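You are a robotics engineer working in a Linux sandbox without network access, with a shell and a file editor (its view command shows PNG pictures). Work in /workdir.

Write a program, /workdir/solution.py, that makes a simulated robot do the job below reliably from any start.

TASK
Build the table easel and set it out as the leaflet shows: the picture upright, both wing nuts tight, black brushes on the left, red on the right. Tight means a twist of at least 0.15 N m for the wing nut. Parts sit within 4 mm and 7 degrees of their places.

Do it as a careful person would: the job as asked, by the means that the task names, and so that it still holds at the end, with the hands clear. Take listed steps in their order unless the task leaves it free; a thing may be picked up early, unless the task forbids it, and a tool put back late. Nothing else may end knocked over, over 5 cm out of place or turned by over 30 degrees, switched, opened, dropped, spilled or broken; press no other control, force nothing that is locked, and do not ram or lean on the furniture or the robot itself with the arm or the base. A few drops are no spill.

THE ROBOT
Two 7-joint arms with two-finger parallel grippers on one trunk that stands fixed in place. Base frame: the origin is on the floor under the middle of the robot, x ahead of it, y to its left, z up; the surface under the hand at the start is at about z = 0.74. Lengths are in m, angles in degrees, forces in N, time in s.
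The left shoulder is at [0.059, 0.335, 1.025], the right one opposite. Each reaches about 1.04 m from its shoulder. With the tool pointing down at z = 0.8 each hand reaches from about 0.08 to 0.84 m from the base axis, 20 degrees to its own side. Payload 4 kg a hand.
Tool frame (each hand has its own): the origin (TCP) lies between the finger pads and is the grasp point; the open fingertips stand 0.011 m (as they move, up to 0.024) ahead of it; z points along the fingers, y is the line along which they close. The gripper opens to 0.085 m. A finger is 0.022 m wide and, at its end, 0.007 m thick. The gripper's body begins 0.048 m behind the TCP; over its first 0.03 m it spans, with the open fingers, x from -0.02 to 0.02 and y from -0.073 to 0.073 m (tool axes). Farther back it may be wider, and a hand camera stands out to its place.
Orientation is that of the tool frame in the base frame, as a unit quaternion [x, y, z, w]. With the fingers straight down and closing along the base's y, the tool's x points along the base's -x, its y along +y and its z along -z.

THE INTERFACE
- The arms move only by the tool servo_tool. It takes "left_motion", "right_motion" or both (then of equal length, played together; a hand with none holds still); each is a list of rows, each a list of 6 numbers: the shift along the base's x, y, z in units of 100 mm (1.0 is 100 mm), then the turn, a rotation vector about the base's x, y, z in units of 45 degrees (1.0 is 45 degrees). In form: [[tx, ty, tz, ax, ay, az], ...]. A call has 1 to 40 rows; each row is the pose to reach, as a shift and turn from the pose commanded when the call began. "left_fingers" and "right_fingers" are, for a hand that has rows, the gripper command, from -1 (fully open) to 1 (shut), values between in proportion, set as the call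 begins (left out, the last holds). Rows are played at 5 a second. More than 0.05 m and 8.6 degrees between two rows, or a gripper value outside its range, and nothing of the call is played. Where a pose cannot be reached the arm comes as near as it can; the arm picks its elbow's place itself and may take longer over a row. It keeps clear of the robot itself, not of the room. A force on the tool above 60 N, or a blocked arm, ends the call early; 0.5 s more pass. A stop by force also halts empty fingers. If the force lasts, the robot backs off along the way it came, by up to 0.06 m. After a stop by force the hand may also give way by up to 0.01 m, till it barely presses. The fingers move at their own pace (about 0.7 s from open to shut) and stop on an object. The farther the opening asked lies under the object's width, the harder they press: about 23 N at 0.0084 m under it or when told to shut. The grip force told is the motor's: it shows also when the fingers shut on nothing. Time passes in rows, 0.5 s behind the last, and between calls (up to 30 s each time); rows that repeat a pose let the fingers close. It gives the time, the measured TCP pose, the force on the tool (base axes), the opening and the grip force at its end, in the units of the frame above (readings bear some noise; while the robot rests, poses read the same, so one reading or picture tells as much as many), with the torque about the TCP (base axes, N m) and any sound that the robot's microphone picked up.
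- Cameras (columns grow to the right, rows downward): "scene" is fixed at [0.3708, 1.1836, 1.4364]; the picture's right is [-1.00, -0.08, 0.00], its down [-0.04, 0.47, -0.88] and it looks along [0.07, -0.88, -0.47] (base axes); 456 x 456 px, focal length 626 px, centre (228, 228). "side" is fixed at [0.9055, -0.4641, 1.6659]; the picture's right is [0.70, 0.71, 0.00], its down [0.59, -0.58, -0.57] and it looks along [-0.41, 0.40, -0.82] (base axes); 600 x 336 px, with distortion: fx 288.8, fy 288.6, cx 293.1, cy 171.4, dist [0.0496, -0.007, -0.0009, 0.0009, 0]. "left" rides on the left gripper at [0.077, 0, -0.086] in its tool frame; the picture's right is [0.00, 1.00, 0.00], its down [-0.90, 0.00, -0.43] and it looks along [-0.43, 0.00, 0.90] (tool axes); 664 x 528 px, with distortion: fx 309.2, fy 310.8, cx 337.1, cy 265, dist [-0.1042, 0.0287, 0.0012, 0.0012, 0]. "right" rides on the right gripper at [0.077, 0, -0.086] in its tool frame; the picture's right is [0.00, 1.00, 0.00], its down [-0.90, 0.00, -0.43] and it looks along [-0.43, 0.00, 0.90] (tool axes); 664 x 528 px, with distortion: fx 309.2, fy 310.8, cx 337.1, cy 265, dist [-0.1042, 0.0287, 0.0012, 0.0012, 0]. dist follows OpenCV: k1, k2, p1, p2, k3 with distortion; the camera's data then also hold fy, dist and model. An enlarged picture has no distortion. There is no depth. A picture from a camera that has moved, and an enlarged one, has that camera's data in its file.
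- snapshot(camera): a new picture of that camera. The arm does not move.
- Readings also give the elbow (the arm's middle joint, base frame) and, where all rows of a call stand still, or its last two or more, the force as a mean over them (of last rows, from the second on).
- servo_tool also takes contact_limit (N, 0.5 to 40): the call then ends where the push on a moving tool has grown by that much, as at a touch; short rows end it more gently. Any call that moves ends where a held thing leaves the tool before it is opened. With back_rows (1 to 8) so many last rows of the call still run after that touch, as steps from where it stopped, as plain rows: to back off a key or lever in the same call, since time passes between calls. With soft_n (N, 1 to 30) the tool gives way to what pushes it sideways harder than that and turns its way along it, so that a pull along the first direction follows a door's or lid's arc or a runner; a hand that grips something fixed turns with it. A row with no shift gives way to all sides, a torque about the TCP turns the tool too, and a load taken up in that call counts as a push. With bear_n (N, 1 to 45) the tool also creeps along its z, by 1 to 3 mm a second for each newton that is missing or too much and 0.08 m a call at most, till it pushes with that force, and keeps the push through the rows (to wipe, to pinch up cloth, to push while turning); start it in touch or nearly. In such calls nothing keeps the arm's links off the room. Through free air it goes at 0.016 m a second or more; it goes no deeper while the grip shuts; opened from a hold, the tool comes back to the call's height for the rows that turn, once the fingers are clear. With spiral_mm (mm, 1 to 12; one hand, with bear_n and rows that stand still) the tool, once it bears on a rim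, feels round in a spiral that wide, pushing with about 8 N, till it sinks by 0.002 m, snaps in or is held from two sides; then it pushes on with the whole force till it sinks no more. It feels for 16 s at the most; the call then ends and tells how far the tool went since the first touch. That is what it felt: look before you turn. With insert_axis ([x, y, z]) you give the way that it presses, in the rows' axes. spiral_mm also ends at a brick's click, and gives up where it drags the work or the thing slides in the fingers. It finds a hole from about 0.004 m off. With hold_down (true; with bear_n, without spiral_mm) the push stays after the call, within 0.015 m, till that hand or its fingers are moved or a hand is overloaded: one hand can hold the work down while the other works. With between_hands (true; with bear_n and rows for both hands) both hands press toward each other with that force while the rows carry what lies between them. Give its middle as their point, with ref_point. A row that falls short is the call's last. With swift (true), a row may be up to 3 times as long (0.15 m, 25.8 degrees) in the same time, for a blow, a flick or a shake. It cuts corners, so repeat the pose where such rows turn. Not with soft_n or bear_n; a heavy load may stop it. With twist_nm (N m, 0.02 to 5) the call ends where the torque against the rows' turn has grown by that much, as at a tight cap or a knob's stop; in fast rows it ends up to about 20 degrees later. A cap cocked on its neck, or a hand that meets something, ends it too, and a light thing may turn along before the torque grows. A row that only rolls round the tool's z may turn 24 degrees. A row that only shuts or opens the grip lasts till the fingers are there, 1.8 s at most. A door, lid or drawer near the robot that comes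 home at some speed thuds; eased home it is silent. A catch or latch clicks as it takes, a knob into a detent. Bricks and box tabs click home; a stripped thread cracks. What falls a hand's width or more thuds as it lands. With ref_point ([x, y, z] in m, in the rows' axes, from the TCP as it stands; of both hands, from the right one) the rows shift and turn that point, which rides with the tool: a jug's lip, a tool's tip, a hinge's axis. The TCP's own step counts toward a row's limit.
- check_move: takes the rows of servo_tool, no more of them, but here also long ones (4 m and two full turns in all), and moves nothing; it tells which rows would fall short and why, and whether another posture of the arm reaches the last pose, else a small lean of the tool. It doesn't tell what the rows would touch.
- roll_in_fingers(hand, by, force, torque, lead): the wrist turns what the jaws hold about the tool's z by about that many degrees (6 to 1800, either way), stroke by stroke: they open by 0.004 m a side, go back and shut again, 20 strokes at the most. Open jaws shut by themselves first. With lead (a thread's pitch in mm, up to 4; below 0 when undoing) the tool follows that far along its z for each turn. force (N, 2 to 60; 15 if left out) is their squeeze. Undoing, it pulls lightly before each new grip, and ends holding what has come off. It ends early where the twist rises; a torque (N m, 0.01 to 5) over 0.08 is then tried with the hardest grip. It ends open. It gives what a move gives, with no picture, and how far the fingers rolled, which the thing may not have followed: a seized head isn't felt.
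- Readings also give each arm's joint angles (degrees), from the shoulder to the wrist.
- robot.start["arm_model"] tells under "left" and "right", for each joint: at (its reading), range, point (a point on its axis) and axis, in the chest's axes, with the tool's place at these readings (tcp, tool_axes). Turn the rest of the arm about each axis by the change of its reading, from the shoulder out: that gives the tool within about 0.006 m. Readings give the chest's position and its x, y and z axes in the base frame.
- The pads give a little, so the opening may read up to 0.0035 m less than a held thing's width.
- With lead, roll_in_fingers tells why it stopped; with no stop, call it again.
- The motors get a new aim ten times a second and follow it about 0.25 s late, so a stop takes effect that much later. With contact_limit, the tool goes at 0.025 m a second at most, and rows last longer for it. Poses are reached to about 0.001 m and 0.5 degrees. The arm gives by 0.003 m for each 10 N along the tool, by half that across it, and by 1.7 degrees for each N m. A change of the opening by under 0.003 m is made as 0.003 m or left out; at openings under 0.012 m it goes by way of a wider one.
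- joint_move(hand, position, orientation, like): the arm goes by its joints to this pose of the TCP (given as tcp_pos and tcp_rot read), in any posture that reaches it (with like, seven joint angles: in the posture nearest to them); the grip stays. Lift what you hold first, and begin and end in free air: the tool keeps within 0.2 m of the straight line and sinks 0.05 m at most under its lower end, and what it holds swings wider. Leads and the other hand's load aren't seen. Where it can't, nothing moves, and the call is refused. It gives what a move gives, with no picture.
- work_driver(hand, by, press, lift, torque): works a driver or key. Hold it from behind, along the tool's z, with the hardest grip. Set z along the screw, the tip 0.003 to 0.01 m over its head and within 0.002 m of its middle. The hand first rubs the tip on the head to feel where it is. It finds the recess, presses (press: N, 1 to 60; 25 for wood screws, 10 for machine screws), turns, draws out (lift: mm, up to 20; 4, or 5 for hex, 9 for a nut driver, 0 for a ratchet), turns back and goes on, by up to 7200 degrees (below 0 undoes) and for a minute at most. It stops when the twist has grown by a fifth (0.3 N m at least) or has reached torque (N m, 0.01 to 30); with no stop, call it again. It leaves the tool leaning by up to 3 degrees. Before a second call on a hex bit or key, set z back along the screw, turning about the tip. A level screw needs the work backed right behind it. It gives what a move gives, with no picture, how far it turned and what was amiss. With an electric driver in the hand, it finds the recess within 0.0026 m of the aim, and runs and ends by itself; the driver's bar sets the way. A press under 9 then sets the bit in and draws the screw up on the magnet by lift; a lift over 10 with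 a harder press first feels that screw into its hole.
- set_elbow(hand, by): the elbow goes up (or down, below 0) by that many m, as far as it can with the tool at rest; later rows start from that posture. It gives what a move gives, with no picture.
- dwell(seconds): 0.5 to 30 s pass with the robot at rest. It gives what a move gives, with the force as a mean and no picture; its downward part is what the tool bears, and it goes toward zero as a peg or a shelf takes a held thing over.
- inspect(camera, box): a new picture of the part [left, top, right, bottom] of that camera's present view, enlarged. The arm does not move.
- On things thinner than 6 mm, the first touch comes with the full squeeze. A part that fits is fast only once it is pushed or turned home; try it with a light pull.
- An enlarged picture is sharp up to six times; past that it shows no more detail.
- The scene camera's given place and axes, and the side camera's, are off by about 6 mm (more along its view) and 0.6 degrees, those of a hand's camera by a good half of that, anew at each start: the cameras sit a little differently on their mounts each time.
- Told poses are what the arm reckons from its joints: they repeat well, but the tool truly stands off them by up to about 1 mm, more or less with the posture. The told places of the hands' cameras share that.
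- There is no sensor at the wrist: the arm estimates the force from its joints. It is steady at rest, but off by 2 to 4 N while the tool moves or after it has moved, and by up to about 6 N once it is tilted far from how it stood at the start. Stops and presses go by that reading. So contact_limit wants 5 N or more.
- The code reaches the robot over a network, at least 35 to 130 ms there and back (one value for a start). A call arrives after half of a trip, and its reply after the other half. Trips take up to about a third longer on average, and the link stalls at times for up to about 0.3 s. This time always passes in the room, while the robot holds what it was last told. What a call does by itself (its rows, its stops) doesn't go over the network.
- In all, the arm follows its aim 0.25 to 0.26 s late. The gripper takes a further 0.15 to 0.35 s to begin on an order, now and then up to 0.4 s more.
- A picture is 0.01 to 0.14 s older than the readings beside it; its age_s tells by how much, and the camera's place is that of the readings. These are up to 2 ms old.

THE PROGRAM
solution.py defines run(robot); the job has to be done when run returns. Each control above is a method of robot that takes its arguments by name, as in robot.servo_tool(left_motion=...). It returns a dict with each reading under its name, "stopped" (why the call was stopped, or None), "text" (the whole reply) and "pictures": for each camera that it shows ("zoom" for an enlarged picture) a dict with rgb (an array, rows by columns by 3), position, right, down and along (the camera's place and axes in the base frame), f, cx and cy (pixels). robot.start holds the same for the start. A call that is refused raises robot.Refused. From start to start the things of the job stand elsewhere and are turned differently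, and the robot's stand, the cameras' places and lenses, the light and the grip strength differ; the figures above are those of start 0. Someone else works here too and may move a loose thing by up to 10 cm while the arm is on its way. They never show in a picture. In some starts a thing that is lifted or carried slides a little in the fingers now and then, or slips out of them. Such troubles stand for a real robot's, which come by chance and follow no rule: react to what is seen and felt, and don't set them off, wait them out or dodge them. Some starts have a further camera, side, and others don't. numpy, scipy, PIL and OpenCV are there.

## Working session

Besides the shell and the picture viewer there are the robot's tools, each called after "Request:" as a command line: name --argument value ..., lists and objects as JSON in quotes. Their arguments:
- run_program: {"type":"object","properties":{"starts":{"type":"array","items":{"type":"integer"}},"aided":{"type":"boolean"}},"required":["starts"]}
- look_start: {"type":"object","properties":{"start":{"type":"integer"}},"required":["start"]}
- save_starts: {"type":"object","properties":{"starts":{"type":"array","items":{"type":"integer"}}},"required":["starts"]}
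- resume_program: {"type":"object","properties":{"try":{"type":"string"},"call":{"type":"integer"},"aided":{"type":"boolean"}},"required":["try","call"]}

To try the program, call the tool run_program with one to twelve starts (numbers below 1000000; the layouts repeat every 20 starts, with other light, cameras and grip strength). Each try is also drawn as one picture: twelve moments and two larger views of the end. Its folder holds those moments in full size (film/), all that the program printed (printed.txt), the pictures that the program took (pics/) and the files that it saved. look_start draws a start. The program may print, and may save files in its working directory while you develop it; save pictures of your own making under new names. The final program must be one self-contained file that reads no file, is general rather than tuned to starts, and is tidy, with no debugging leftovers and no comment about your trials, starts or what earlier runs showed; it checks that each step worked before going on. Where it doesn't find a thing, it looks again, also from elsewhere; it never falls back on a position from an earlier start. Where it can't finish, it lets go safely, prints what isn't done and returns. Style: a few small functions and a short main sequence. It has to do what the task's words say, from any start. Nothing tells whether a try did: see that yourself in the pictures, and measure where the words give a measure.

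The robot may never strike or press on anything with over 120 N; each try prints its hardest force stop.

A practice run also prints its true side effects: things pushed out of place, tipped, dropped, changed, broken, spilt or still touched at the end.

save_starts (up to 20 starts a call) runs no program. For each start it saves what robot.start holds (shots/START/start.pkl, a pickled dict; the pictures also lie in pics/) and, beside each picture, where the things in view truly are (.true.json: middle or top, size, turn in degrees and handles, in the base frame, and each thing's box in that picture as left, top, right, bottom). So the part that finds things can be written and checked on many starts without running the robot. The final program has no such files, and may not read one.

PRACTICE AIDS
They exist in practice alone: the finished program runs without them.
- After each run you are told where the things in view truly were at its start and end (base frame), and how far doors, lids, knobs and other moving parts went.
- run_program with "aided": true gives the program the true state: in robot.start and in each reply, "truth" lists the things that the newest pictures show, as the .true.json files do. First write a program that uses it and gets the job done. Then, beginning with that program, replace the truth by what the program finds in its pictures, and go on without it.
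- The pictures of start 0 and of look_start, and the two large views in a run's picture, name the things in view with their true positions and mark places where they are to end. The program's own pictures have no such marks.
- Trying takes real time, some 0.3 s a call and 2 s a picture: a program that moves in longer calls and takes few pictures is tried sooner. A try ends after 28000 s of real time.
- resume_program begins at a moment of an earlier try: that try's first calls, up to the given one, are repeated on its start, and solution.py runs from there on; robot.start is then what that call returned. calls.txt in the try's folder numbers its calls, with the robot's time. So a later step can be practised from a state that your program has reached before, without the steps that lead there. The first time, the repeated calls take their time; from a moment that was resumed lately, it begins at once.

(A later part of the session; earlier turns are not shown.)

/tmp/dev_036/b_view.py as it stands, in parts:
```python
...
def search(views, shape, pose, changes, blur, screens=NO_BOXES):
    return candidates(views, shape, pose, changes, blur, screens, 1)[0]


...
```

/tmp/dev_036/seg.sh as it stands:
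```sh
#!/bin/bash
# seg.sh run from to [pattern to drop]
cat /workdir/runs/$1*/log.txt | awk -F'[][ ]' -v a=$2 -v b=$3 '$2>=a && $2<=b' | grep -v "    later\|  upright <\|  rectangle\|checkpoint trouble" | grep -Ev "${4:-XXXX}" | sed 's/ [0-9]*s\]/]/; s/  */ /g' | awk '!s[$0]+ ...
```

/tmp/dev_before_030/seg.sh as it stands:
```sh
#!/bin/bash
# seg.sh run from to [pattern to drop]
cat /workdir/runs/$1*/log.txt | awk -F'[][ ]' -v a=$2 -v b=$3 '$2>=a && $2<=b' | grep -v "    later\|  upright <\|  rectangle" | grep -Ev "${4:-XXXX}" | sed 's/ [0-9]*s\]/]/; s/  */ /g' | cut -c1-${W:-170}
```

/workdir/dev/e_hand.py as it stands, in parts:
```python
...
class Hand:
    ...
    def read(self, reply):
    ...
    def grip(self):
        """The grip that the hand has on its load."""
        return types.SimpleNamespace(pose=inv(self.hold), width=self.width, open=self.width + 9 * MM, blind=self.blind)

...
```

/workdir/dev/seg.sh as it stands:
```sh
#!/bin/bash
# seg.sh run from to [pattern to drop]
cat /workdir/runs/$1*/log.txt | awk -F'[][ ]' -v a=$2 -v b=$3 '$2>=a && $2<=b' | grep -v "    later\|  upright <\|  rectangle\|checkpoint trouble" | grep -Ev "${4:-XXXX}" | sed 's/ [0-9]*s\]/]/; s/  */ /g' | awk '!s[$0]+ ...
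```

```bash
cd /workdir; cat dev/g_grips.py
```

```text
# ----------------------------------------------------------------------------------------------
# Choosing grips
# ----------------------------------------------------------------------------------------------
READY = 0.06        # how far the fingers stand back from a part before they take it


class Grip:
    """The tool's pose in a part's frame. The pads lie about the frame's origin and reach under mm below it."""

    def __init__(self, frame, tilt, width, under, cost=0.0, play=14, grounded=False, blind=False):
        sine, cosine = np.sin(np.radians(max(abs(tilt), 0.01))), np.cos(np.radians(tilt))
        behind = under * sine / cosine
        ahead = min(under * cosine / sine, 22 / cosine - behind)
        way = 1 if tilt >= 0 else -1
        corner = frame @ at(way * (behind - ahead) / 2, 0, -under)
        self.pose = corner @ pointing(0, tilt) @ at(-11 * way, 0, -finger_tip(width * MM))
        self.width, self.open, self.cost = width * MM, (width + play) * MM, cost
        self.grounded = grounded        # whether the fingertips go down to the floor
        self.blind = blind              # whether the part will turn as the fingers shut


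class Goal:
    """Where a part is to be put. It hovers before the mouth, goes in along the way by depth, and is let go drop short."""

    def __init__(self, pose, way=-Z, depth=0.0, drop=0.0, hover=0.02, cost=0.0, turned=None, twist=0):
        self.pose, self.way, self.depth, self.drop, self.hover = pose, way, depth, drop, hover
        self.cost, self.turned, self.twist = cost, turned, twist

    def short(self, distance):
        return moved(self.pose, -distance * self.way)


class Handling:
    """How a kind of part is handled, in mm and in its own frame.

    grips serve while it stands upright, pinches (point, axis and width) however it lies. It is lifted by lift
    and taken home by step. turns are the poses, from its seat, in which it may be put in, and it is aimed that far
    to the front where the seat has its play there. The hand steps aside by peek for a second view of the seat."""

    def __init__(self, grips, pinches, lift, step, turns=(np.eye(4),), drop=0, hover=12, front=0.0, peek=45, twist=0):
        self.grips, self.pinches, self.turns, self.front, self.twist = grips, pinches, turns, front, twist
        self.lift, self.drop, self.hover, self.peek = lift * MM, drop * MM, hover * MM, peek * MM
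        self.way, self.depth = unit(step), np.linalg.norm(step) * MM

    def goal(self, seat, turned):
        pose = seat @ at(-self.front) @ turned
        return Goal(pose, pose[:3, :3] @ self.way, self.depth, self.drop, self.hover, turned=turned, twist=self.twist)


def slat_grips(width, height, unders, end, middle=True, play=10):
    """Across a slat, at its middle or, leaning outward, at either end."""
    grips = [Grip(at(z=height) @ rz(yaw), tilt, width, under, abs(tilt) / 60 - under / 30, play)
             for yaw in (-90, 90) for tilt in (0, -20, 20, -35, 35) for under in unders if middle]
    return grips + [Grip(at(0, side * end, height) @ rz(-90 * side * np.sign(tilt)), tilt, width, under,
                         0.5 + abs(tilt) / 100 - under / 30 + (tilt < 0), play)
                    for side in (-1, 1) for tilt in (38, 48, 58, -55, -62) for under in unders]


def slat_pinches(width, thickness):
    return [((0, y, thickness / 2), axis, size) for y in (0, -35, 35) for axis, size in ((X, width), (Z, thickness))]


ROUND = range(-180, 180, 30)
SPINS = [rz(angle) for angle in ROUND]
HANDLING = {
    'base': Handling([Grip(SOCKETS @ at(z=-10) @ rz(yaw), tilt, 42, 8, abs(tilt) / 60, 12) for yaw in (-90, 90) for tilt in (0, -20, 20)],
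                     [], 0, (0, 0, -1)),
    'upright': Handling([Grip(at(z=height) @ rz(yaw), tilt, 18, 14, abs(tilt - 50) / 40 + height / 200 + abs(yaw) / 200, 20)
                         for height in (125, 145, 170) for tilt in (25, 34, 42, 50, 58) for yaw in (0, -90, 90)],
                        [((0, 0, z), axis, 18) for z in (100, 125, 150, 175) for axis in (X, Y)], 60, (0, 0, -30),
                        [rz(0), rz(180)]),
    'peg': Handling([Grip(at(-18) @ rx(roll), tilt, 14, 8, abs(tilt - 40) / 60 + abs(roll) / 40, 10)
                     for tilt in (15, 24, 33, 42) for roll in (0, -20, 20)],
                    [((x, 0, 0), Y, 14) for x in (-16, -8)], 25, (26, 0, 0), [rx(angle) for angle in range(-60, 61, 15)],
                    peek=24),
    'ledge': Handling(slat_grips(48, 9, (7.5,), 82, middle=False, play=6), slat_pinches(48, 16), 40, (0, 0, -148),
                      hover=34, front=0.7),
    'picture': Handling([Grip(at(z=95) @ rz(yaw) @ at(ahead), tilt, 12, 10, abs(tilt) / 60 + abs(ahead) / 60, 12) for yaw in (-90, 90)
                         for tilt, ahead in ((0, 10), (0, 22), (0, -22), (-15, 0), (-15, 22), (15, 0), (15, -22), (-28, 0), (28, 0))],
                        [((0, y, z), X, 12) for y, z in ((0, 93), (0, 12), (-62, 60), (62, 60))],
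                        45, (0, 0, -12), [at(-6) @ ry(-lean) @ at(6) for lean in (1, 5, 9)], front=1.3),
    'clamp bar': Handling(slat_grips(48, 7, (5.5, 11), 70), slat_pinches(48, 14), 35, (0, 0, -27), hover=41, front=1),
    'head rail': Handling(slat_grips(24, 5, (3.5, 9), 62), slat_pinches(24, 10), 30, (0, 0, -21), front=0.5),
    'washer': Handling([Grip(at(z=1) @ rz(yaw), tilt, 18, 3.5, abs(tilt + 25) / 40, 10)
                        for yaw in ROUND for tilt in (0, -20, 20, -35)],
                       [((0, 0, 1), spin[:3, 0], 18) for spin in SPINS[:6]], 25, (0, 0, -11), SPINS, drop=5, peek=24),
    'nut': Handling([Grip(at(z=7) @ rz(yaw), tilt, 14, 4.5, abs(tilt + 15) / 30, 10)
                     for yaw in (-90, 90) for tilt in (0, -10, -20, -28, -38, -48)],
                    [((0, 0, 15), Y, 32), ((0, 0, 9), Z, 18)], 25, (0, 0, -9), [rz(angle) for angle in range(0, 360, 20)],
                    drop=5, peek=24, twist=90),
    'palette': Handling([Grip(at(z=9) @ rz(yaw), tilt, 46, 6, abs(tilt) / 60, 10)
                         for yaw in (-90, 90) for tilt in (0, -15, 15, -30, 30)],
                        slat_pinches(46, 16), 30, (0, 0, -6), [rz(0), rz(180)]),
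    'pot': Handling([Grip(at(z=30) @ rz(yaw), tilt, 44, 14, abs(tilt) / 80)
                     for yaw in ROUND for tilt in (0, -13, 13, -28, 28, -45, 45)],
                    [((0, 0, 26), axis, 44) for axis in (X, Y)], 50, (0, 0, -10), SPINS),
    'brush': Handling([Grip(at(z=95) @ rz(yaw), tilt, 10.4, 12, abs(tilt - 50) / 40)
                       for yaw in ROUND for tilt in (34, 42, 50, 58)],
                      [((0, 0, z), X, 10.4) for z in (55, 75, 95, 120)], 65, (0, 0, -35), SPINS),
}


def pinches_of(part):
    """Where the part may be pinched as it lies: middle, axis, width in mm and cost. A nut may be grabbed any way."""
    pinches = [(carry(part.pose, np.array(point) * MM), part.pose[:3, :3] @ axis, width, 0)
               for point, axis, width in HANDLING[part.kind].pinches]
    pinches = [pinch for pinch in pinches if abs(pinch[1][2]) < 0.5 or part.kind == 'picture']
    if part.kind != 'nut':
        return pinches
    pinches = [(middle - abs(axis[2]) * width * MM / 2 * Z, unit(axis * (1, 1, 0)), width, 0) for middle, axis, width, _ in pinches]
    points = carry(part.pose, part.shape.edges[:, 0])
    for frame in map(rz, range(0, 180, 20)):
        spans = carry(inv(frame), points)
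        middle = (spans.min(axis=0) + spans.max(axis=0)) / 2
        pinches += [(carry(frame, middle + aside * MM * X), frame[:3, 1], np.ptp(spans[:, 1]) / MM, 4 + abs(aside) / 7)
                    for aside in (0, -7, 7)]
    return pinches


def pinch_grips(bench, part):
    """Grips from above for the part's pinches, as deep as the floor allows."""
    grips = []
    for middle, axis, width, cost in pinches_of(part):
        frame = shift(*middle)
        frame[:3, 1:3] = np.c_[axis, unit(Z - axis[2] * axis)]
        frame[:3, 0] = np.cross(frame[:3, 1], frame[:3, 2])
        height = (middle[2] - bench.floor(middle[None], part)[0]) / MM - 0.5 - abs(axis[2]) * (width / 2 + 12.5)
        tilts = (0, 20) if cost else (0, 15, 30) if part.kind == 'nut' else (0, 15, 30, 45, 58)
        grips += [Grip(inv(part.pose) @ frame @ rz(yaw), tilt, width, under, cost + 2.5 + (tilt / max(tilts)) ** 2 - under / 15,
                       6 if cost else 10, grounded=under == height, blind=cost > 0)
                  for yaw in (0, 180) for tilt in {*tilts, *np.negative(tilts)}
                  for under in min(12, height) - np.array([0, 2, 4.5]) if under == height or under > 2.5]
    return grips


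def crowding(poses, opening, obstacles):
    """A cost for how near to things the gripper comes on its way through the poses."""
    gripper, poses = gripper_boxes(round(opening, 3)), np.array(path_through(poses, 0.025))[:, None]
    tips = clearance((poses @ gripper[TIPS]).reshape(-1, 4, 4), obstacles, 0.004)
    body = clearance((poses @ np.delete(gripper, TIPS, axis=0)).reshape(-1, 4, 4), obstacles, 0.015) if tips > 0.3 * MM else 0
    return np.inf if body < 2 * MM else (0.004 - tips) * 100 + (0.015 - body) * 80


def taking(part, grip):
    """The tool's poses before a part, on it, and with the part lifted."""
    taken = part.pose @ grip.pose
    return [taken @ shift(z=-READY), taken, moved(taken, HANDLING[part.kind].lift * Z)]


def placing(goal, grip):
    """The tool's poses with a part before its goal, in it, and after it has been let go."""
    placed = [goal.short(goal.drop) @ rz(-angle) @ grip.pose for angle in range(0, goal.twist + 1, 30)]
    return [goal.short(goal.depth + goal.hover) @ grip.pose, *placed, placed[-1] @ shift(z=-0.04)]


def ways_to_take(bench, part, *but):
    """The grips that there is room for, each with its cost."""
    things, found = bench.things(part, *but), []
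    for grip in HANDLING[part.kind].grips * bool(part.pose[2, 2] > 0.9) + pinch_grips(bench, part):
        poses = taking(part, grip)
        if clearance(grip.pose @ gripper_boxes(round(grip.width, 3))[10:], part.shape.boxes) > 2 * MM:
            cost = grip.cost + crowding(poses[1:], grip.width, things)
            cost += np.isfinite(cost) and crowding(poses[:2], grip.open, things)
            found.append((cost + 2.5 * sum(apart(grip.pose, other)[1] < 17 for other in part.failed), grip))
    return [(cost, grip) for cost, grip in found if np.isfinite(cost)]


def seat_goals(part, seat):
    """A function that gives the part's goals in its seat for a grip."""
    how = HANDLING[part.kind]
    goals = [how.goal(seat, turned) for turned in how.turns]
    for goal in goals:
        goal.cost = apart(goal.pose, part.pose)[1] / 150

    def goals_for(grip):
        by_barrel = abs(grip.pose[0, 1]) > 0.95 and grip.pose[2, 2] < -0.6 and grip.width < 16 * MM
        return goals if not grip.blind and (by_barrel or part.kind != 'nut') else []
    return goals_for


def ways_to_hold(hand, busy, tries):
    """How the hand can take an upright by its screw, clear of the other's poses: cost, upright and grip, the best first."""
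    others, options = np.concatenate([pose @ gripper_boxes(0.025) for pose in busy]), []
    for upright in hand.bench.all('upright'):
        things = hand.bench.things(upright)
        for yaw, tilt in itertools.product(ROUND, (-55, -40, -25, -8, 8, 25, 40, 55)):
            grip = at(z=205) @ rz(yaw) @ pointing(0, tilt) @ at(-8 * np.sign(tilt), 0, -finger_tip(0.006))
            poses = [upright.pose @ at(z=55) @ grip, upright.pose @ grip]
            gap = hand.chain.may_reach(poses) and min(clearance(pose @ gripper_boxes(0.024), others, 0.05) for pose in poses)
            if gap > 0.02:
                options.append((crowding(poses, 0.024, things) + (0.05 - gap) * 40 + abs(tilt) / 30, upright, grip, poses))
    options = [(cost + hand.chain.effort(poses, hand.joints), upright, grip)
               for cost, upright, grip, poses in sorted(options, key=lambda option: option[0])[:tries]]
    return sorted([option for option in options if np.isfinite(option[0])], key=lambda option: option[0])


def plan_seat(bench, part, seat, holder=None):
    """Like plan, for putting the part in the seat. A peg has to leave the other hand room to hold the easel."""
    def holding(hand, grip, goal):
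        ways = ways_to_hold(hand.other, placing(goal, grip), 12)
        return ways[0][0] / 2 + 1 / len(ways) if ways else np.inf
    return plan(bench, part, seat_goals(part, seat), holder, holding if part.kind == 'peg' else None)


def free_spots(bench, part):
    """Level places on the base, the trays or the table between them, with room for the part at some turn, and their costs."""
    lying = np.concatenate([corners_of(other.boxes[:1]) for other in bench.parts if other.kind in (*PACKED, 'base')])
    low, high = lying.min(axis=0) + 0.04, lying.max(axis=0) + (0.1, -0.04, 0)
    width, length = np.array(FOOTPRINTS[part.kind]) * MM / 2 + 0.008
    width += 0.012 * (length > 0.04)
    patch = np.array([(x, y, 0) for x in np.linspace(-width, width, 5) for y in np.linspace(-length, length, 5 + int(length / 0.004))])
    frames = [shift(x, y, TABLE) @ rz(yaw) for x in np.arange(low[0], high[0], 0.015) for y in np.arange(low[1], high[1], 0.015)
              for yaw in ((0,) if length < 0.04 else (0, 90))]
    floors = bench.floor(np.concatenate([carry(frame, patch) for frame in frames]), part).reshape(len(frames), -1)
    spots = [moved(frame, (floor[0] - TABLE) * Z) for frame, floor in zip(frames, floors)
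             if np.ptp(floor) < 2 * MM and floor[0] < TABLE + 0.02]
    room, things = shift(z=0.054) @ np.diag([width, length, 0.05, 1]), bench.things(part)
    places = np.array([place_of(spot) for spot in spots]).reshape(-1, 3)
    costs = 3 * np.linalg.norm(places - (0.46, (part.middle[1] + bench.base.pose[1, 3]) / 2, TABLE), axis=1)
    costs += 15 * np.maximum(0, 0.11 - distance_to(things, places + 0.13 * Z))
    costs += 60 * np.maximum(0, width + 0.028 * (length < 0.04) - bench.distances(places + 0.008 * Z))
    found = []
    for index in np.argsort(costs):
        if len(found) < 14 and all(apart(spots[index], other)[0] > 0.075 for other, _ in found):
            found += [(spots[index], costs[index] - costs.min())] * bool(clearance((spots[index] @ room)[None], things) > 0)
    return found


def rest_goals(bench, part):
    """A function that gives the goals for setting the part down with a grip, best in a way better than it lies now."""
    spots, rests = free_spots(bench, part), RESTS[part.kind]
    likeness = [rest[2, :3] @ part.pose[2, :3] for rest in rests]
    same, now = np.argmax(np.minimum(likeness, 0.7)), np.argmax(likeness)
    yaws = range(0, 360, 30 if FOOTPRINTS[part.kind][1] < 64 else 180)

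    def goals(grip, ranks=None):
        found = []
        for rank, rest in enumerate(rests[:ranks]):
            down = (rest @ grip.pose)[:3, 2]
            tilt = np.degrees(np.arccos(np.clip(-down[2], -1, 1)))
            axis, leans = unit(np.cross(down, -Z) + 1e-9), LEANS[part.kind] if rank == 0 else min(LEANS[part.kind])
            lean = np.clip(tilt - 40, 0, 1 / np.linalg.norm(axis[:2] / leans))
            pose = turn(axis * lean) @ rest
            lowest = [corners_of(boxes)[:, 2].min() for boxes in (
                pose @ part.shape.boxes, pose @ grip.pose @ gripper_boxes(round(grip.open, 3))[TIPS])]
            rise = max(lean / 25 * MM - lowest[0], 0.002 - lowest[1]) if lean else max(0, 0.0005 - lowest[1])
            if tilt - lean < 68 and rise + lowest[0] < 0.013 and (rank == now or not grip.blind):
                cost = rank + 4 * (rank >= same) + (tilt - lean) / 60 + (rise + lowest[0]) * 100
                found += [Goal(spot @ rz(yaw) @ shift(z=rise) @ pose, cost=cost + more, turned=spot @ rz(yaw) @ rest)
                          for spot, more in spots for yaw in yaws]
        return found
    return goals


def plan_rest(bench, part, seat, holder):
    """Like plan, for setting the part down so that it can go to the seat, if any, at once or after one more move."""
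    goals_for, known = rest_goals(bench, part), {}

    def outlook(hand, grip, goal):
        if goal.turned.tobytes() not in known and len(known) < 20:
            now, part.pose = part.pose, goal.turned
            cost = plan_seat(bench, part, seat)[0]
            if not np.isfinite(cost) and goal.turned[2, :3] @ RESTS[part.kind][0][2, :3] < 0.9:
                cost = 3 + plan(bench, part, lambda grip: goals_for(grip, 1))[0]
            known[goal.turned.tobytes()], part.pose = np.clip(cost / 2 - 3, 0, 7), now
        return known.get(goal.turned.tobytes(), 7)
    return plan(bench, part, goals_for, holder, None if seat is None else outlook)


def plan_release(bench, hand):
    """Like plan, for setting the load down just as it is held."""
    part = hand.load
    foot = shift(*part.middle[:2], corners_of(np.concatenate([part.boxes, hand.boxes()]))[:, 2].min() - 2 * MM)
    goals = [Goal(spot @ rz(yaw) @ inv(foot) @ part.pose) for spot, _ in free_spots(bench, part) for yaw in range(0, 360, 90)]
    return plan(bench, part, lambda grip: goals, hand)


def pushing(part, frame, changes):
    """Ways to push a part along the frame's x through the changes: cost, opening and the tool's poses from before it on."""
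    spread = round(np.clip(np.ptp(carry(inv(frame), corners_of(part.boxes))[:, 1]) / 2 - 0.01, 0, 0.07), 3)
    bent = apart(changes[0], changes[-1])[1] > 1
    for opening, yaw, tilt in itertools.product({spread, 0}, (0, 180), (0, 25, -25, 45, -45)) if spread > 0.04 or not bent else ():
        gripper, touch = gripper_boxes(opening), frame @ pointing(yaw, tilt)
        touch = moved(touch, (frame[2, 3] + 2 * MM - corners_of(touch @ gripper[TIPS])[:, 2].min()) * Z)
        while clearance(touch @ gripper, part.boxes) <= 0:
            touch = moved(touch, -2 * MM * frame[:3, 0])
        start = moved(touch, -7 * MM * frame[:3, 0])
        yield (spread - opening) * 40, opening, [start @ shift(z=-READY), start, *(change @ touch for change in changes)]


def dragging(part, changes):
    """Like pushing, with the shut fingertips bearing down on the part. The opening is given as None."""
    for yaw, tilt in itertools.product(range(0, 360, 45), (0, 20, -20, 40, -40)) if apart(changes[0], changes[-1])[1] < 1 else ():
        touch = shift(*part.middle) @ pointing(yaw, tilt) @ at(-11 * np.sign(tilt), 0, -finger_tip(0))
        while clearance(touch @ gripper_boxes(0), part.boxes) <= 0:
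            touch = moved(touch, MM * Z)
        start = moved(touch, 4 * MM * Z)
        yield 1 + abs(tilt) / 40, None, [start @ shift(z=-READY), start, *(change @ touch for change in changes)]


def awkwardness(bench, part, pose):
    """A cost for how hard the part would be to take at that pose."""
    there = Part(part.kind, pose)
    ways = [(cost, hand, taking(there, grip)) for cost, grip in ways_to_take(bench, there, part) for hand in bench.hands.values()]
    ways = sorted([way for way in ways if way[1].chain.may_reach(way[2])], key=lambda way: way[0])[:10]
    costs = sorted([cost + hand.chain.effort(poses, hand.joints) for cost, hand, poses in ways] + [10] * 4)
    return np.mean(costs[:4]) + 10 * apart(pose, bench.base.pose)[0]


def plan_push(bench, part, anyhow):
    """How to slide a part to where it is easier to take: cost, hand, opening, the tool's poses and the part's new pose."""
    things, now, best = bench.things(part), awkwardness(bench, part, part.pose) + 3 * anyhow, (np.inf, None, None, None, None)
    floor, lengthwise = bench.floor(part.middle[None], part)[0], part.pose[:3, :3] @ RESTS[part.kind][0][1, :3]
    foot = shift(*part.middle[:2], floor) @ rz(np.degrees(np.arctan2(lengthwise[1], lengthwise[0])))
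    for yaw in range(0, 360, 90 if FOOTPRINTS[part.kind][1] > 100 else 45):
        frame = foot @ rz(yaw)
        for steps, bend in itertools.product((3, 7, 12, 16), (0, -3, 3) if FOOTPRINTS[part.kind][1] > 100 else (0,)):
            changes = [frame @ np.linalg.matrix_power(at(10) @ rz(bend), step) @ inv(frame) for step in range(steps + 1)]
            after = changes[-1] @ part.pose
            free = all(clearance(shift(z=3 * MM) @ change @ part.boxes, things) > 0 for change in changes[1:])
            free = free and bench.floor(carry(changes[-1], [part.middle]), part)[0] > floor - 0.008
            then = awkwardness(bench, part, after) + steps / 20 if free else np.inf
            ways = [*pushing(part, frame, changes), *dragging(part, changes)] if then < min(now, best[0]) else []
            for cost, opening, poses in sorted(ways, key=lambda way: way[0]):
                cost += then + (crowding(poses, opening or 0, things) if then + cost < best[0] else np.inf)
                for hand in bench.hands.values() if cost < best[0] else ():
                    way = cost + hand.chain.effort(poses, hand.joints), hand, opening, poses, after
                    best = min(best, way, key=lambda option: option[0])
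    trace('plan', 'push', best[0], *((best[1].side, best[2], best[3][1], best[4]) if best[1] else ()))
    return best


def plan(bench, part, goals_for, holder=None, outlook=None):
    """The best hand, grip and goal for moving the part, after their cost. The holder, if any, keeps its grip."""
    things, options = bench.things(part), []
    for hand in bench.hands.values():
        hand.chain.avoid, hand.chain.tops = hand.other.chain.column, bench.tops(part)
    for cost, grip in [(0, holder.grip)] if holder else ways_to_take(bench, part):
        for hand in [holder] if holder else bench.hands.values():
            across = max(0, (bench.base.pose[1, 3] - part.pose[1, 3]) * SIDES[hand.side]) * 6
            if holder or hand.chain.may_reach(taking(part, grip)):
                options += [(cost + goal.cost + across, hand, grip, goal) for goal in goals_for(grip)]
    to_take = functools.cache(lambda hand, grip: hand.chain.effort(taking(part, grip), hand.joints))
    best, tries = (np.inf, None, None, None), 0
    for cost, hand, grip, goal in sorted(options, key=lambda option: option[0]):
        if cost >= best[0] - 0.2 or tries > (25 if best[0] - cost < 2 else 100):
            break
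        last = placing(goal, grip)
        if hand.chain.may_reach(last) and (holder or cost + to_take(hand, grip) < best[0]):
            cost += crowding(last, grip.width + 8 * MM, things)
            if cost < best[0] - 0.2:
                effort = hand.chain.effort(([] if holder else taking(part, grip)) + last, hand.joints)
                if not holder and effort > to_take(hand, grip) + 3:
                    effort = min(effort, to_take(hand, grip) + hand.chain.effort(last, hand.joints) + 1.5)
                cost += effort
                cost += outlook(hand, grip, goal) if outlook and cost < best[0] else 0
                best, tries = min(best, (cost, hand, grip, goal), key=lambda option: option[0]), tries + 1
    trace('plan' if 'outlook' not in (sys._getframe(1).f_code.co_name, sys._getframe(2).f_code.co_name) else '    later', part.kind, best[0], tries, *((best[1].side, best[2].pose, best[3].turned) if best[1] else ()))
    return best
```

```bash
cd /workdir; python3 dev/show.py 037_start111 5 300 all 536 570 586 597 618 634 650 671 685 706 2>&1 | tail -3; cp /tmp/a.png /tmp/b.png
```

```text
(no output)
```

View /tmp/b.png

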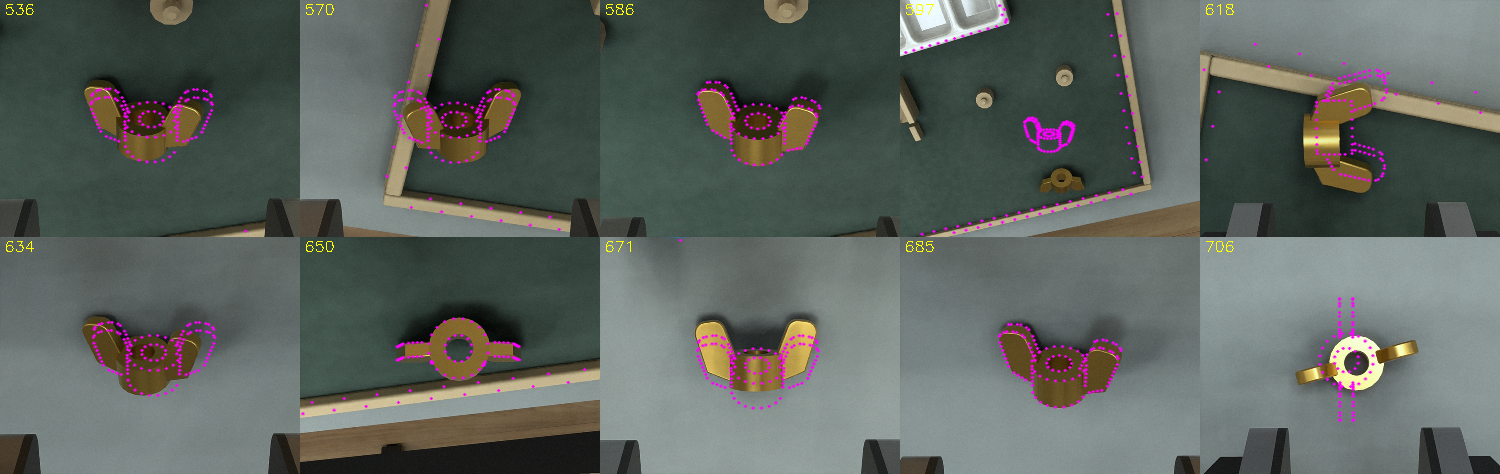

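```bash
cd /workdir; cat > /tmp/nutstat.py <<'E'
import re,glob,sys,collections
C=collections.defaultdict(list)
for f in sorted(glob.glob('/workdir/runs/%s*/log.txt'%sys.argv[1])):
    L=open(f).read().split('\n'); grip=None
    for i,l in enumerate(L):
        m=re.search(r'\] plan nut ([\d.]+) \d+ \w+ <([^|]*)\|([^>]*)>',l)
        if m: grip=(m.group(2),m.group(3),m.group(1))
        if re.search(r'\] plan (?!nut)',l): grip=None
        m=re.search(r'\[(\d+) .*gripped ([\d.]+) ([\d.]+)',l)
        if m and grip:
            out=next((re.sub(r'.*\] ','',x) for x in L[i:] if 'TROUBLE' in x or 'checkpoint set down' in x or 'checkpoint hover' in x),'')
            p=[float(v) for v in grip[0].split()]
            w=float(m.group(3)); kind='barrel' if w==14 else 'face' if w==18 else ('wings rolled' if abs(p[1])>3 else 'wings level') if w==32 else 'blind'
            C[kind].append((f.split('/')[3][9:],m.group(1),m.group(2),grip[0],out.replace('=== checkpoint ','').replace('TROUBLE nut the nut','T')[:16]))
for k,v in C.items():
    print(k,len(v),collections.Counter(x[-1] for x in v))
    if k!='barrel':
        for x in v: print('    ',*x)
E
python3 /tmp/nutstat.py 037
```

```text
barrel 22 Counter({'hover nut': 22})
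wings level 13 Counter({'set down nut': 13})
     102 883 32 -20.9 0.6 16.8 set down nut
     106 578 32.1 -20.6 -0.3 17.5 set down nut
     106 816 32.1 -20.8 -0.2 12.0 set down nut
     106 914 32.1 -21.1 -0.0 5.0 set down nut
     111 655 32 -17.3 0.1 -0.5 set down nut
     111 935 32 -18.7 -0.6 3.0 set down nut
     112 685 32 -21.0 0.3 16.8 set down nut
     114 567 32 -20.8 -0.0 17.9 set down nut
     116 860 32 -22.8 -0.1 18.9 set down nut
     117 742 32 -20.4 -0.4 18.4 set down nut
     117 1089 32 -21.4 -0.1 4.9 set down nut
     80 533 32 -20.8 -0.5 17.2 set down nut
     80 1001 32 -21.2 -0.2 5.5 set down nut
wings rolled 15 Counter({'set down nut': 7, 'T is not where i': 5, 'T has turned in ': 3})
     103 564 31.4 -18.6 6.1 17.0 set down nut
     103 836 31.7 -18.1 6.2 17.8 set down nut
     106 853 14.1 -17.6 5.8 13.4 T is not where i
     109 627 31.7 -18.8 -6.1 16.6 T has turned in 
     109 882 31.7 -17.8 6.1 12.6 set down nut
     111 591 13.6 -18.2 -5.6 12.9 T is not where i
     111 692 31.2 -18.1 -5.5 13.2 T has turned in 
     111 968 13.6 -18.1 5.1 14.0 T is not where i
     111 991 31.2 -18.1 5.0 14.4 set down nut
     114 821 31.4 -18.8 5.9 17.3 set down nut
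     116 581 31.1 -18.7 5.9 18.0 T has turned in 
     117 1019 16 -22.0 -7.2 5.2 T is not where i
     118 642 31.2 -18.3 5.6 12.7 set down nut
     118 892 31.5 -18.7 5.7 12.2 set down nut
     80 855 13.4 -17.7 5.5 13.9 T is not where i
blind 5 Counter({'set down nut': 4, 'T is not where i': 1})
     103 820 9.2 -20.4 7.4 11.7 set down nut
     106 888 31.2 -16.4 -1.2 -1.5 set down nut
     112 914 13.4 -21.0 -6.7 12.6 set down nut
     80 885 10.2 -19.6 0.4 -6.5 T is not where i
     80 910 13.4 -20.0 7.5 6.1 set down nut
face 6 Counter({'set down nut': 4, 'T has turned in ': 2})
     109 863 17.3 -19.4 9.5 8.1 T has turned in 
     111 623 17.6 -21.6 3.7 8.7 set down nut
     117 1038 17.6 -13.8 -9.1 16.6 set down nut
     118 583 17.7 -21.4 -3.7 8.2 set down nut
     118 608 17.1 -22.2 -1.9 8.4 T has turned in 
     80 828 17.6 -21.9 3.6 9.1 set down nut
```

```bash
cd /workdir; cat > /tmp/nutstat2.py <<'E'
import re,glob,sys,collections,numpy as np
from scipy.spatial.transform import Rotation as R
for f in sorted(glob.glob('/workdir/runs/03[4567]*/log.txt')):
    L=open(f).read().split('\n'); grip=None; fl=''
    for i,l in enumerate(L):
        m=re.search(r'\] plan nut ([\d.]+) \d+ \w+ <([^|]*)\|([^>]*)>',l)
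        if m: grip=(m.group(2),m.group(3),m.group(1)); fl=''
        if re.search(r'\] plan (?!nut)',l): grip=None
        if '] floor' in l: fl=re.sub(r' +',' ',l.split('floor')[1])
        m=re.search(r'\[(\d+) .*gripped ([\d.]+) ([\d.]+) (.*)',l)
        if m and grip and float(m.group(3))==32:
            out=next((re.sub(r'.*\] ','',x) for x in L[i:] if 'TROUBLE' in x or 'checkpoint set down' in x or 'checkpoint hover' in x),'')
            p=np.array([float(v) for v in grip[0].split()]); M=R.from_rotvec([float(v) for v in grip[1].split()],degrees=True).as_matrix()
            if abs(p[1])>3:
                tip=p+M[:,2]*(np.sqrt(57**2-11**2)-32.7); cs=sorted([tip+11*M[:,0],tip-11*M[:,0]],key=lambda c:-c[0])
                print(f.split('/')[3],m.group(1),m.group(2),'tilt %.0f'%np.degrees(np.arcsin(-M[2,2])),'corner',cs[0].round(1),fl,re.sub(' +',' ',m.group(4)),out.replace('=== checkpoint ','').replace('TROUBLE nut the nut','T')[:12])
E
python3 /tmp/nutstat2.py; bash dev/seg.sh 037_start118 60 125 'rectangle|recognise|creep|packed' | tail -22 | cut -c1-150
```

```text
035_start68 521 31.5 tilt -1 corner [ 5.8 -1.7  4.1]  4 [-0.24 -0.23 -1.16] [-0.4 -1.8 10.2] [-1. -0.7 3.3] set down nut
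035_start68 777 31.5 tilt 15 corner [ 6.1 -2.1 17.2]  4 [ 1.06 0.58 -1.61] [1.3 0.2 5.3] [-0.3 1.2 2.6] set down nut
035_start72 868 31.2 tilt 15 corner [ 6.9 -2.4 18.7]  4 [ 1.5 -0.06 -0.66] [-2.3 -2.5 10.1] [ 0. -3.3 5.4] set down nut
035_start73 637 31.6 tilt 15 corner [ 6.3 -2.  18.2]  4 [-0.53 0.06 -1.13] [-0.5 -1.1 5.5] [ 0.4 -2.3 0.7] set down nut
035_start73 871 31.6 tilt 30 corner [ 6.4  2.  16.1]  4 [ 0.84 0.42 -1.45] [ 2.3 1.2 10.4] [ 0.8 -2.6 4. ] set down nut
035_start74 786 31.6 tilt 15 corner [ 5.8  1.7 17.5]  4 [ 0.59 0.42 -1.33] [-1.3 -0.2 6.6] [-0.4 1.8 3.9] set down nut
035_start75 824 13.7 tilt 16 corner [ 6.3  1.9 18.1]  4 [ 0.27 0. -1.33] [-1.3 0. 4.4] [-1.5 0.7 8.6] T is not whe
035_start75 867 31.5 tilt 30 corner [ 6.1  2.1 15.7]  4 [-0.41 0.69 -1.07] [-0.1 -0.9 10.7] [ 1.3 -0.3 5. ] set down nut
035_start79 806 31.7 tilt -31 corner [ 6.7  1.9 13.7]  4 [ 0.91 -0.03 -1.09] [2. 0.2 9.8] [0.9 0.9 4.3] T is not whe
036_start80 818 31.7 tilt 14 corner [ 5.8  2.  17.5]  4 [ 0.9 0.06 -1.51] [-0.5 1.2 8.1] [-0.6 2.3 2.6] set down nut
036_start84 566 31.2 tilt 15 corner [ 6.1 -2.1 17.2]  4 [ 0.28 -0.66 -1.02] [-1.1 -0.2 8.5] [-0.1 1.7 3.7] set down nut
036_start84 787 31.6 tilt -1 corner [ 5.7 -1.7  4.2]  4 [ 0.38 -0.13 -1.44] [-0.2 1.5 6.6] [-0.3 1.4 4.7] set down nut
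036_start85 588 21.6 tilt 15 corner [ 6.1  2.1 17.2]  4 [-0.06 1.91 1.74] [-1.6 0.5 15. ] [-0.1 -7.3 14.1] T is not whe
036_start85 726 31.2 tilt 14 corner [ 5.5 -1.9 16.1]  4 [ 0.03 -0.79 -1.18] [-2. -1.4 9.7] [-0.9 -2.1 2.3] set down nut
036_start85 940 31.2 tilt 68 corner [15.1  0.  10.3]  [-1. -0.7 0.3] set down nut
036_start87 865 31.6 tilt 15 corner [ 5.4 -1.7 16.3]  4 [-0.34 0.22 -1.3 ] [-4. 0. 4.] [-2. -1.1 2. ] T is not whe
036_start89 616 31.6 tilt 15 corner [ 6.1 -2.1 17.2]  4 [ 0.04 0.85 -1.39] [ 0. -1.8 9. ] [-2.6 -3. 3. ] T is not whe
036_start89 1162 13.7 tilt 30 corner [ 6.  -1.9 15.9]  4 [ 0.17 0.05 -1.36] [-0.4 -1.7 6.1] [-5.2 -0.7 9.3] T is not whe
036_start90 547 31.2 tilt 15 corner [ 6.1 -2.1 17.2]  4 [ 0.01 -0.74 -1.48] [-1.4 -1.8 8. ] [-0.2 0.1 5.4] set down nut
036_start90 803 31.2 tilt 0 corner [ 5.9 -1.9 25.9]  4 [ 0.72 -0.51 -1.39] [-0.7 1.2 7.7] [-0.2 1.7 2.3] set down nut
036_start96 562 31.6 tilt 30 corner [ 5.  -1.5 15.2]  4 [ 0.69 -0.25 -1.07] [-0.6 0.1 11.2] [-0.4 -1.2 4.4] set down nut
037_start103 564 31.4 tilt 28 corner [ 5.8 -1.9 15.8]  4 [-0.49 0.28 -1.88] [1. 0. 5.5] [2.7 0.2 5.2] set down nut
037_start103 836 31.7 tilt 30 corner [ 6.1 -2.2 15.7]  4 [ 0.46 -0.31 -1.77] [-1. -3.3 9.2] [1.7 0.7 4.1] set down nut
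037_start106 853 14.1 tilt 15 corner [ 6.4 -2.1 18.1]  4 [ 0.2 0.47 -1.02] [-0.8 0.3 6.2] [-0.3 1.7 3.3] T is not whe
037_start109 627 31.7 tilt 27 corner [ 5.6  1.9 15.9]  4 [ 0.39 -0.46 -1.3 ] [-1.4 -0.2 3.6] [-0.2 -0.3 1.9] T has turned
037_start109 882 31.7 tilt 15 corner [ 6.1 -2.1 17.2]  4 [-0.48 -0.47 -1.73] [ 0.5 -1.1 5.5] [ 1.3 -2.6 2.4] set down nut
037_start111 591 13.6 tilt 15 corner [ 5.9  1.9 17.6]  4 [ 0.87 -0.41 -1.76] [ 1. -1.3 6.2] [ 3.2 0.1 10.1] T is not whe
037_start111 692 31.2 tilt 15 corner [ 6.1  1.8 18. ]  4 [ 0.7 0.05 -1.15] [ 0.5 -1.7 4.6] [ 0.5 -1.7 0.2] T has turned
037_start111 968 13.6 tilt 15 corner [ 6.2 -1.7 18.7]  4 [ 0.67 0.73 -1.08] [-1.5 -0.3 7.1] [ 3. 3.1 10.2] T is not whe
037_start111 991 31.2 tilt 15 corner [ 6.3 -1.7 19. ]  4 [-0.05 0.95 -1.23] [-2.3 1.2 5.2] [-1.8 0.5 1. ] set down nut
037_start114 821 31.4 tilt 29 corner [ 5.7 -1.8 15.8]  4 [-0.22 0.81 -1.01] [ 0.2 -0.3 8.1] [ 0.3 -0.8 -0.6] set down nut
037_start116 581 31.1 tilt 31 corner [ 5.7 -1.8 15.6]  4 [ 1.37 0.07 -1.32] [ 4.7 2.1 10.1] [3.2 1.6 4.7] T has turned
037_start117 1019 16 tilt 15 corner [ 2.   0.6 10. ]  4 [ 0.18 0.19 -1.65] [ 2.6 -0.4 4.9] [ 4.2 -1.9 7.5] T is not whe
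037_start118 642 31.2 tilt 15 corner [ 5.8 -1.8 17.5]  4 [ 0.2 -0.55 -1.46] [-1.6 0. 10.1] [ 0.8 -2. 4.9] set down nut
037_start118 892 31.5 tilt 15 corner [ 5.5 -1.7 16.9]  4 [-0.13 -0.56 -1.18] [-2.5 -1.9 6.8] [-2.9 0.1 4.8] set down nut
037_start80 855 13.4 tilt 15 corner [ 6.5 -1.9 18.5]  4 [ 0.06 0.85 -1.17] [-3. 1.5 8.3] [-2. 2.6 3.9] T is not whe
[69] calibrate right [ 1.51 4.22 2. 0.23 -0.24 0.38] <564.7 -38.2 739.9|0.0 0.0 5.0> 0.815
[71] small tray <512.6 -346.7 740.1|-0.0 0.0 -0.6> 0.899
[71] black [59. 52. 42.]
[71] red [132. 50. 37.]
[71] black [48. 43. 34.]
[71] red [127. 41. 32.]
[102] === checkpoint survey
[102] plan base 1.38 3 right <58.4 -6.0 61.3|-118.5 122.6 32.9> None
[105] group base 1 inf <0.3 0.3 0.5|0.1 0.3 -0.0> 0.599
[105] === checkpoint near
[105] plan upright 2.07 8 left <-9.0 0.0 180.0|0.0 130.0 0.0> <0.0 0.0 0.0|0.0 0.0 0.0>
[105] plan upright 2.06 8 left <-9.5 0.0 136.3|0.0 138.0 0.0> <0.0 0.0 0.0|0.0 0.0 0.0>
[113] group upright 1 inf <2.3 0.2 -0.2|0.2 0.0 -0.4> 1
[118] gripped 18 18 [-1.4 0.3 0.8]
[120] held upright <0.6 -0.2 0.7|-0.2 -0.5 0.1> 1
```

```bash
cd /workdir; rm -rf /tmp/dev_037; cp -r dev /tmp/dev_037; cat dev/sub.py; sed -n 1,120p dev/a_geometry.py
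```

```text
def sub(f,a,b,c=1):
    f='/workdir/dev/'+f; s=open(f).read(); assert a in s,(f,a); open(f,'w').write(s.replace(a,b) if c==0 else s.replace(a,b,c))
def between(f,a,b,new):
    f='/workdir/dev/'+f; s=open(f).read(); i=s.index(a); j=s.index(b,i) if b else len(s); open(f,'w').write(s[:i]+new+s[j:])
import contextlib
import copy
import functools
import itertools
import types

import cv2
import numpy as np
from scipy.spatial.transform import Rotation

# ----------------------------------------------------------------------------------------------
# Poses: 4 x 4 matrices. Lengths in m, angles in degrees.
# ----------------------------------------------------------------------------------------------
MM = 0.001
X, Y, Z = np.eye(3)
inv = np.linalg.inv
NO_BOXES = np.zeros((0, 4, 4))      # a box is the matrix that maps the cube from -1 to 1 onto it


def shift(x=0.0, y=0.0, z=0.0):
    pose = np.eye(4)
    pose[:3, 3] = x, y, z
    return pose


def turn(vector):
    pose = np.eye(4)
    pose[:3, :3] = cv2.Rodrigues(np.radians(np.asarray(vector, float)))[0]
    return pose


def rx(angle):
    return turn(X * angle)


def ry(angle):
    return turn(Y * angle)


def rz(angle):
    return turn(Z * angle)


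def nudge(six):
    """A small pose from three shifts in mm and three turns in degrees."""
    pose = turn(six[3:])
    pose[:3, 3] = np.asarray(six[:3]) * MM
    return pose


def place_of(pose):
    return pose[:3, 3].copy()


def turn_of(pose):
    return Rotation.from_matrix(pose[:3, :3]).as_rotvec(degrees=True)


def yaw_of(pose):
    return np.degrees(np.arctan2(pose[1, 0] - pose[0, 1], pose[0, 0] + pose[1, 1]))


def apart(a, b):
    """Distance and angle between two poses."""
    return np.linalg.norm(a[:3, 3] - b[:3, 3]), np.linalg.norm(turn_of(inv(a) @ b))


def moved(pose, by):
    """The pose shifted along the base frame's axes."""
    return shift(*by) @ pose


def line(a, b, step, angle=8.0):
    """Poses on the straight way from a to b, b included, no farther apart than a step and an angle."""
    distance, twist = apart(a, b)
    count = int(max(1, np.ceil(distance / step - 1e-6), np.ceil(twist / angle - 1e-6)))
    way, axis = place_of(b) - place_of(a), turn_of(inv(a) @ b)
    return [moved(a, way * part) @ turn(axis * part) for part in np.arange(1, count + 1) / count]


def path_through(poses, step, angle=8.0):
    return [poses[0]] + [pose for a, b in zip(poses, poses[1:]) for pose in line(a, b, step, angle)]


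def length_of(poses):
    return sum(np.linalg.norm(place_of(a) - place_of(b)) for a, b in zip(poses, poses[1:]))


def pointing(yaw, tilt):
    """The tool pointing down, its camera toward the robot, then leant to the camera's side and turned."""
    return rz(yaw) @ ry(180 - tilt)


def carry(pose, points):
    return np.asarray(points) @ pose[:3, :3].T + pose[:3, 3]


def around(pose, radius):
    return carry(pose, radius * np.r_[np.eye(3), -np.eye(3)])


def unit(vectors):
    vectors = np.asarray(vectors, float)
    return vectors / np.maximum(np.linalg.norm(vectors, axis=-1, keepdims=True), 1e-12)


def wrap(angle):
    return (angle + 180.0) % 360.0 - 180.0


class Shape:
    """A part as the cameras and the planner know it, given in mm: sharp edges, rods and solid boxes."""

    def __init__(self, pitch=4.0):
        self.pitch = pitch
        self.edges = np.zeros((0, 4, 3))    # point, tangent, and the normals of the two faces that meet there
        self.soft = np.zeros(0, bool)       # rounded edges, which show only as an outline
        self.rods = []
        self.boxes = NO_BOXES
```

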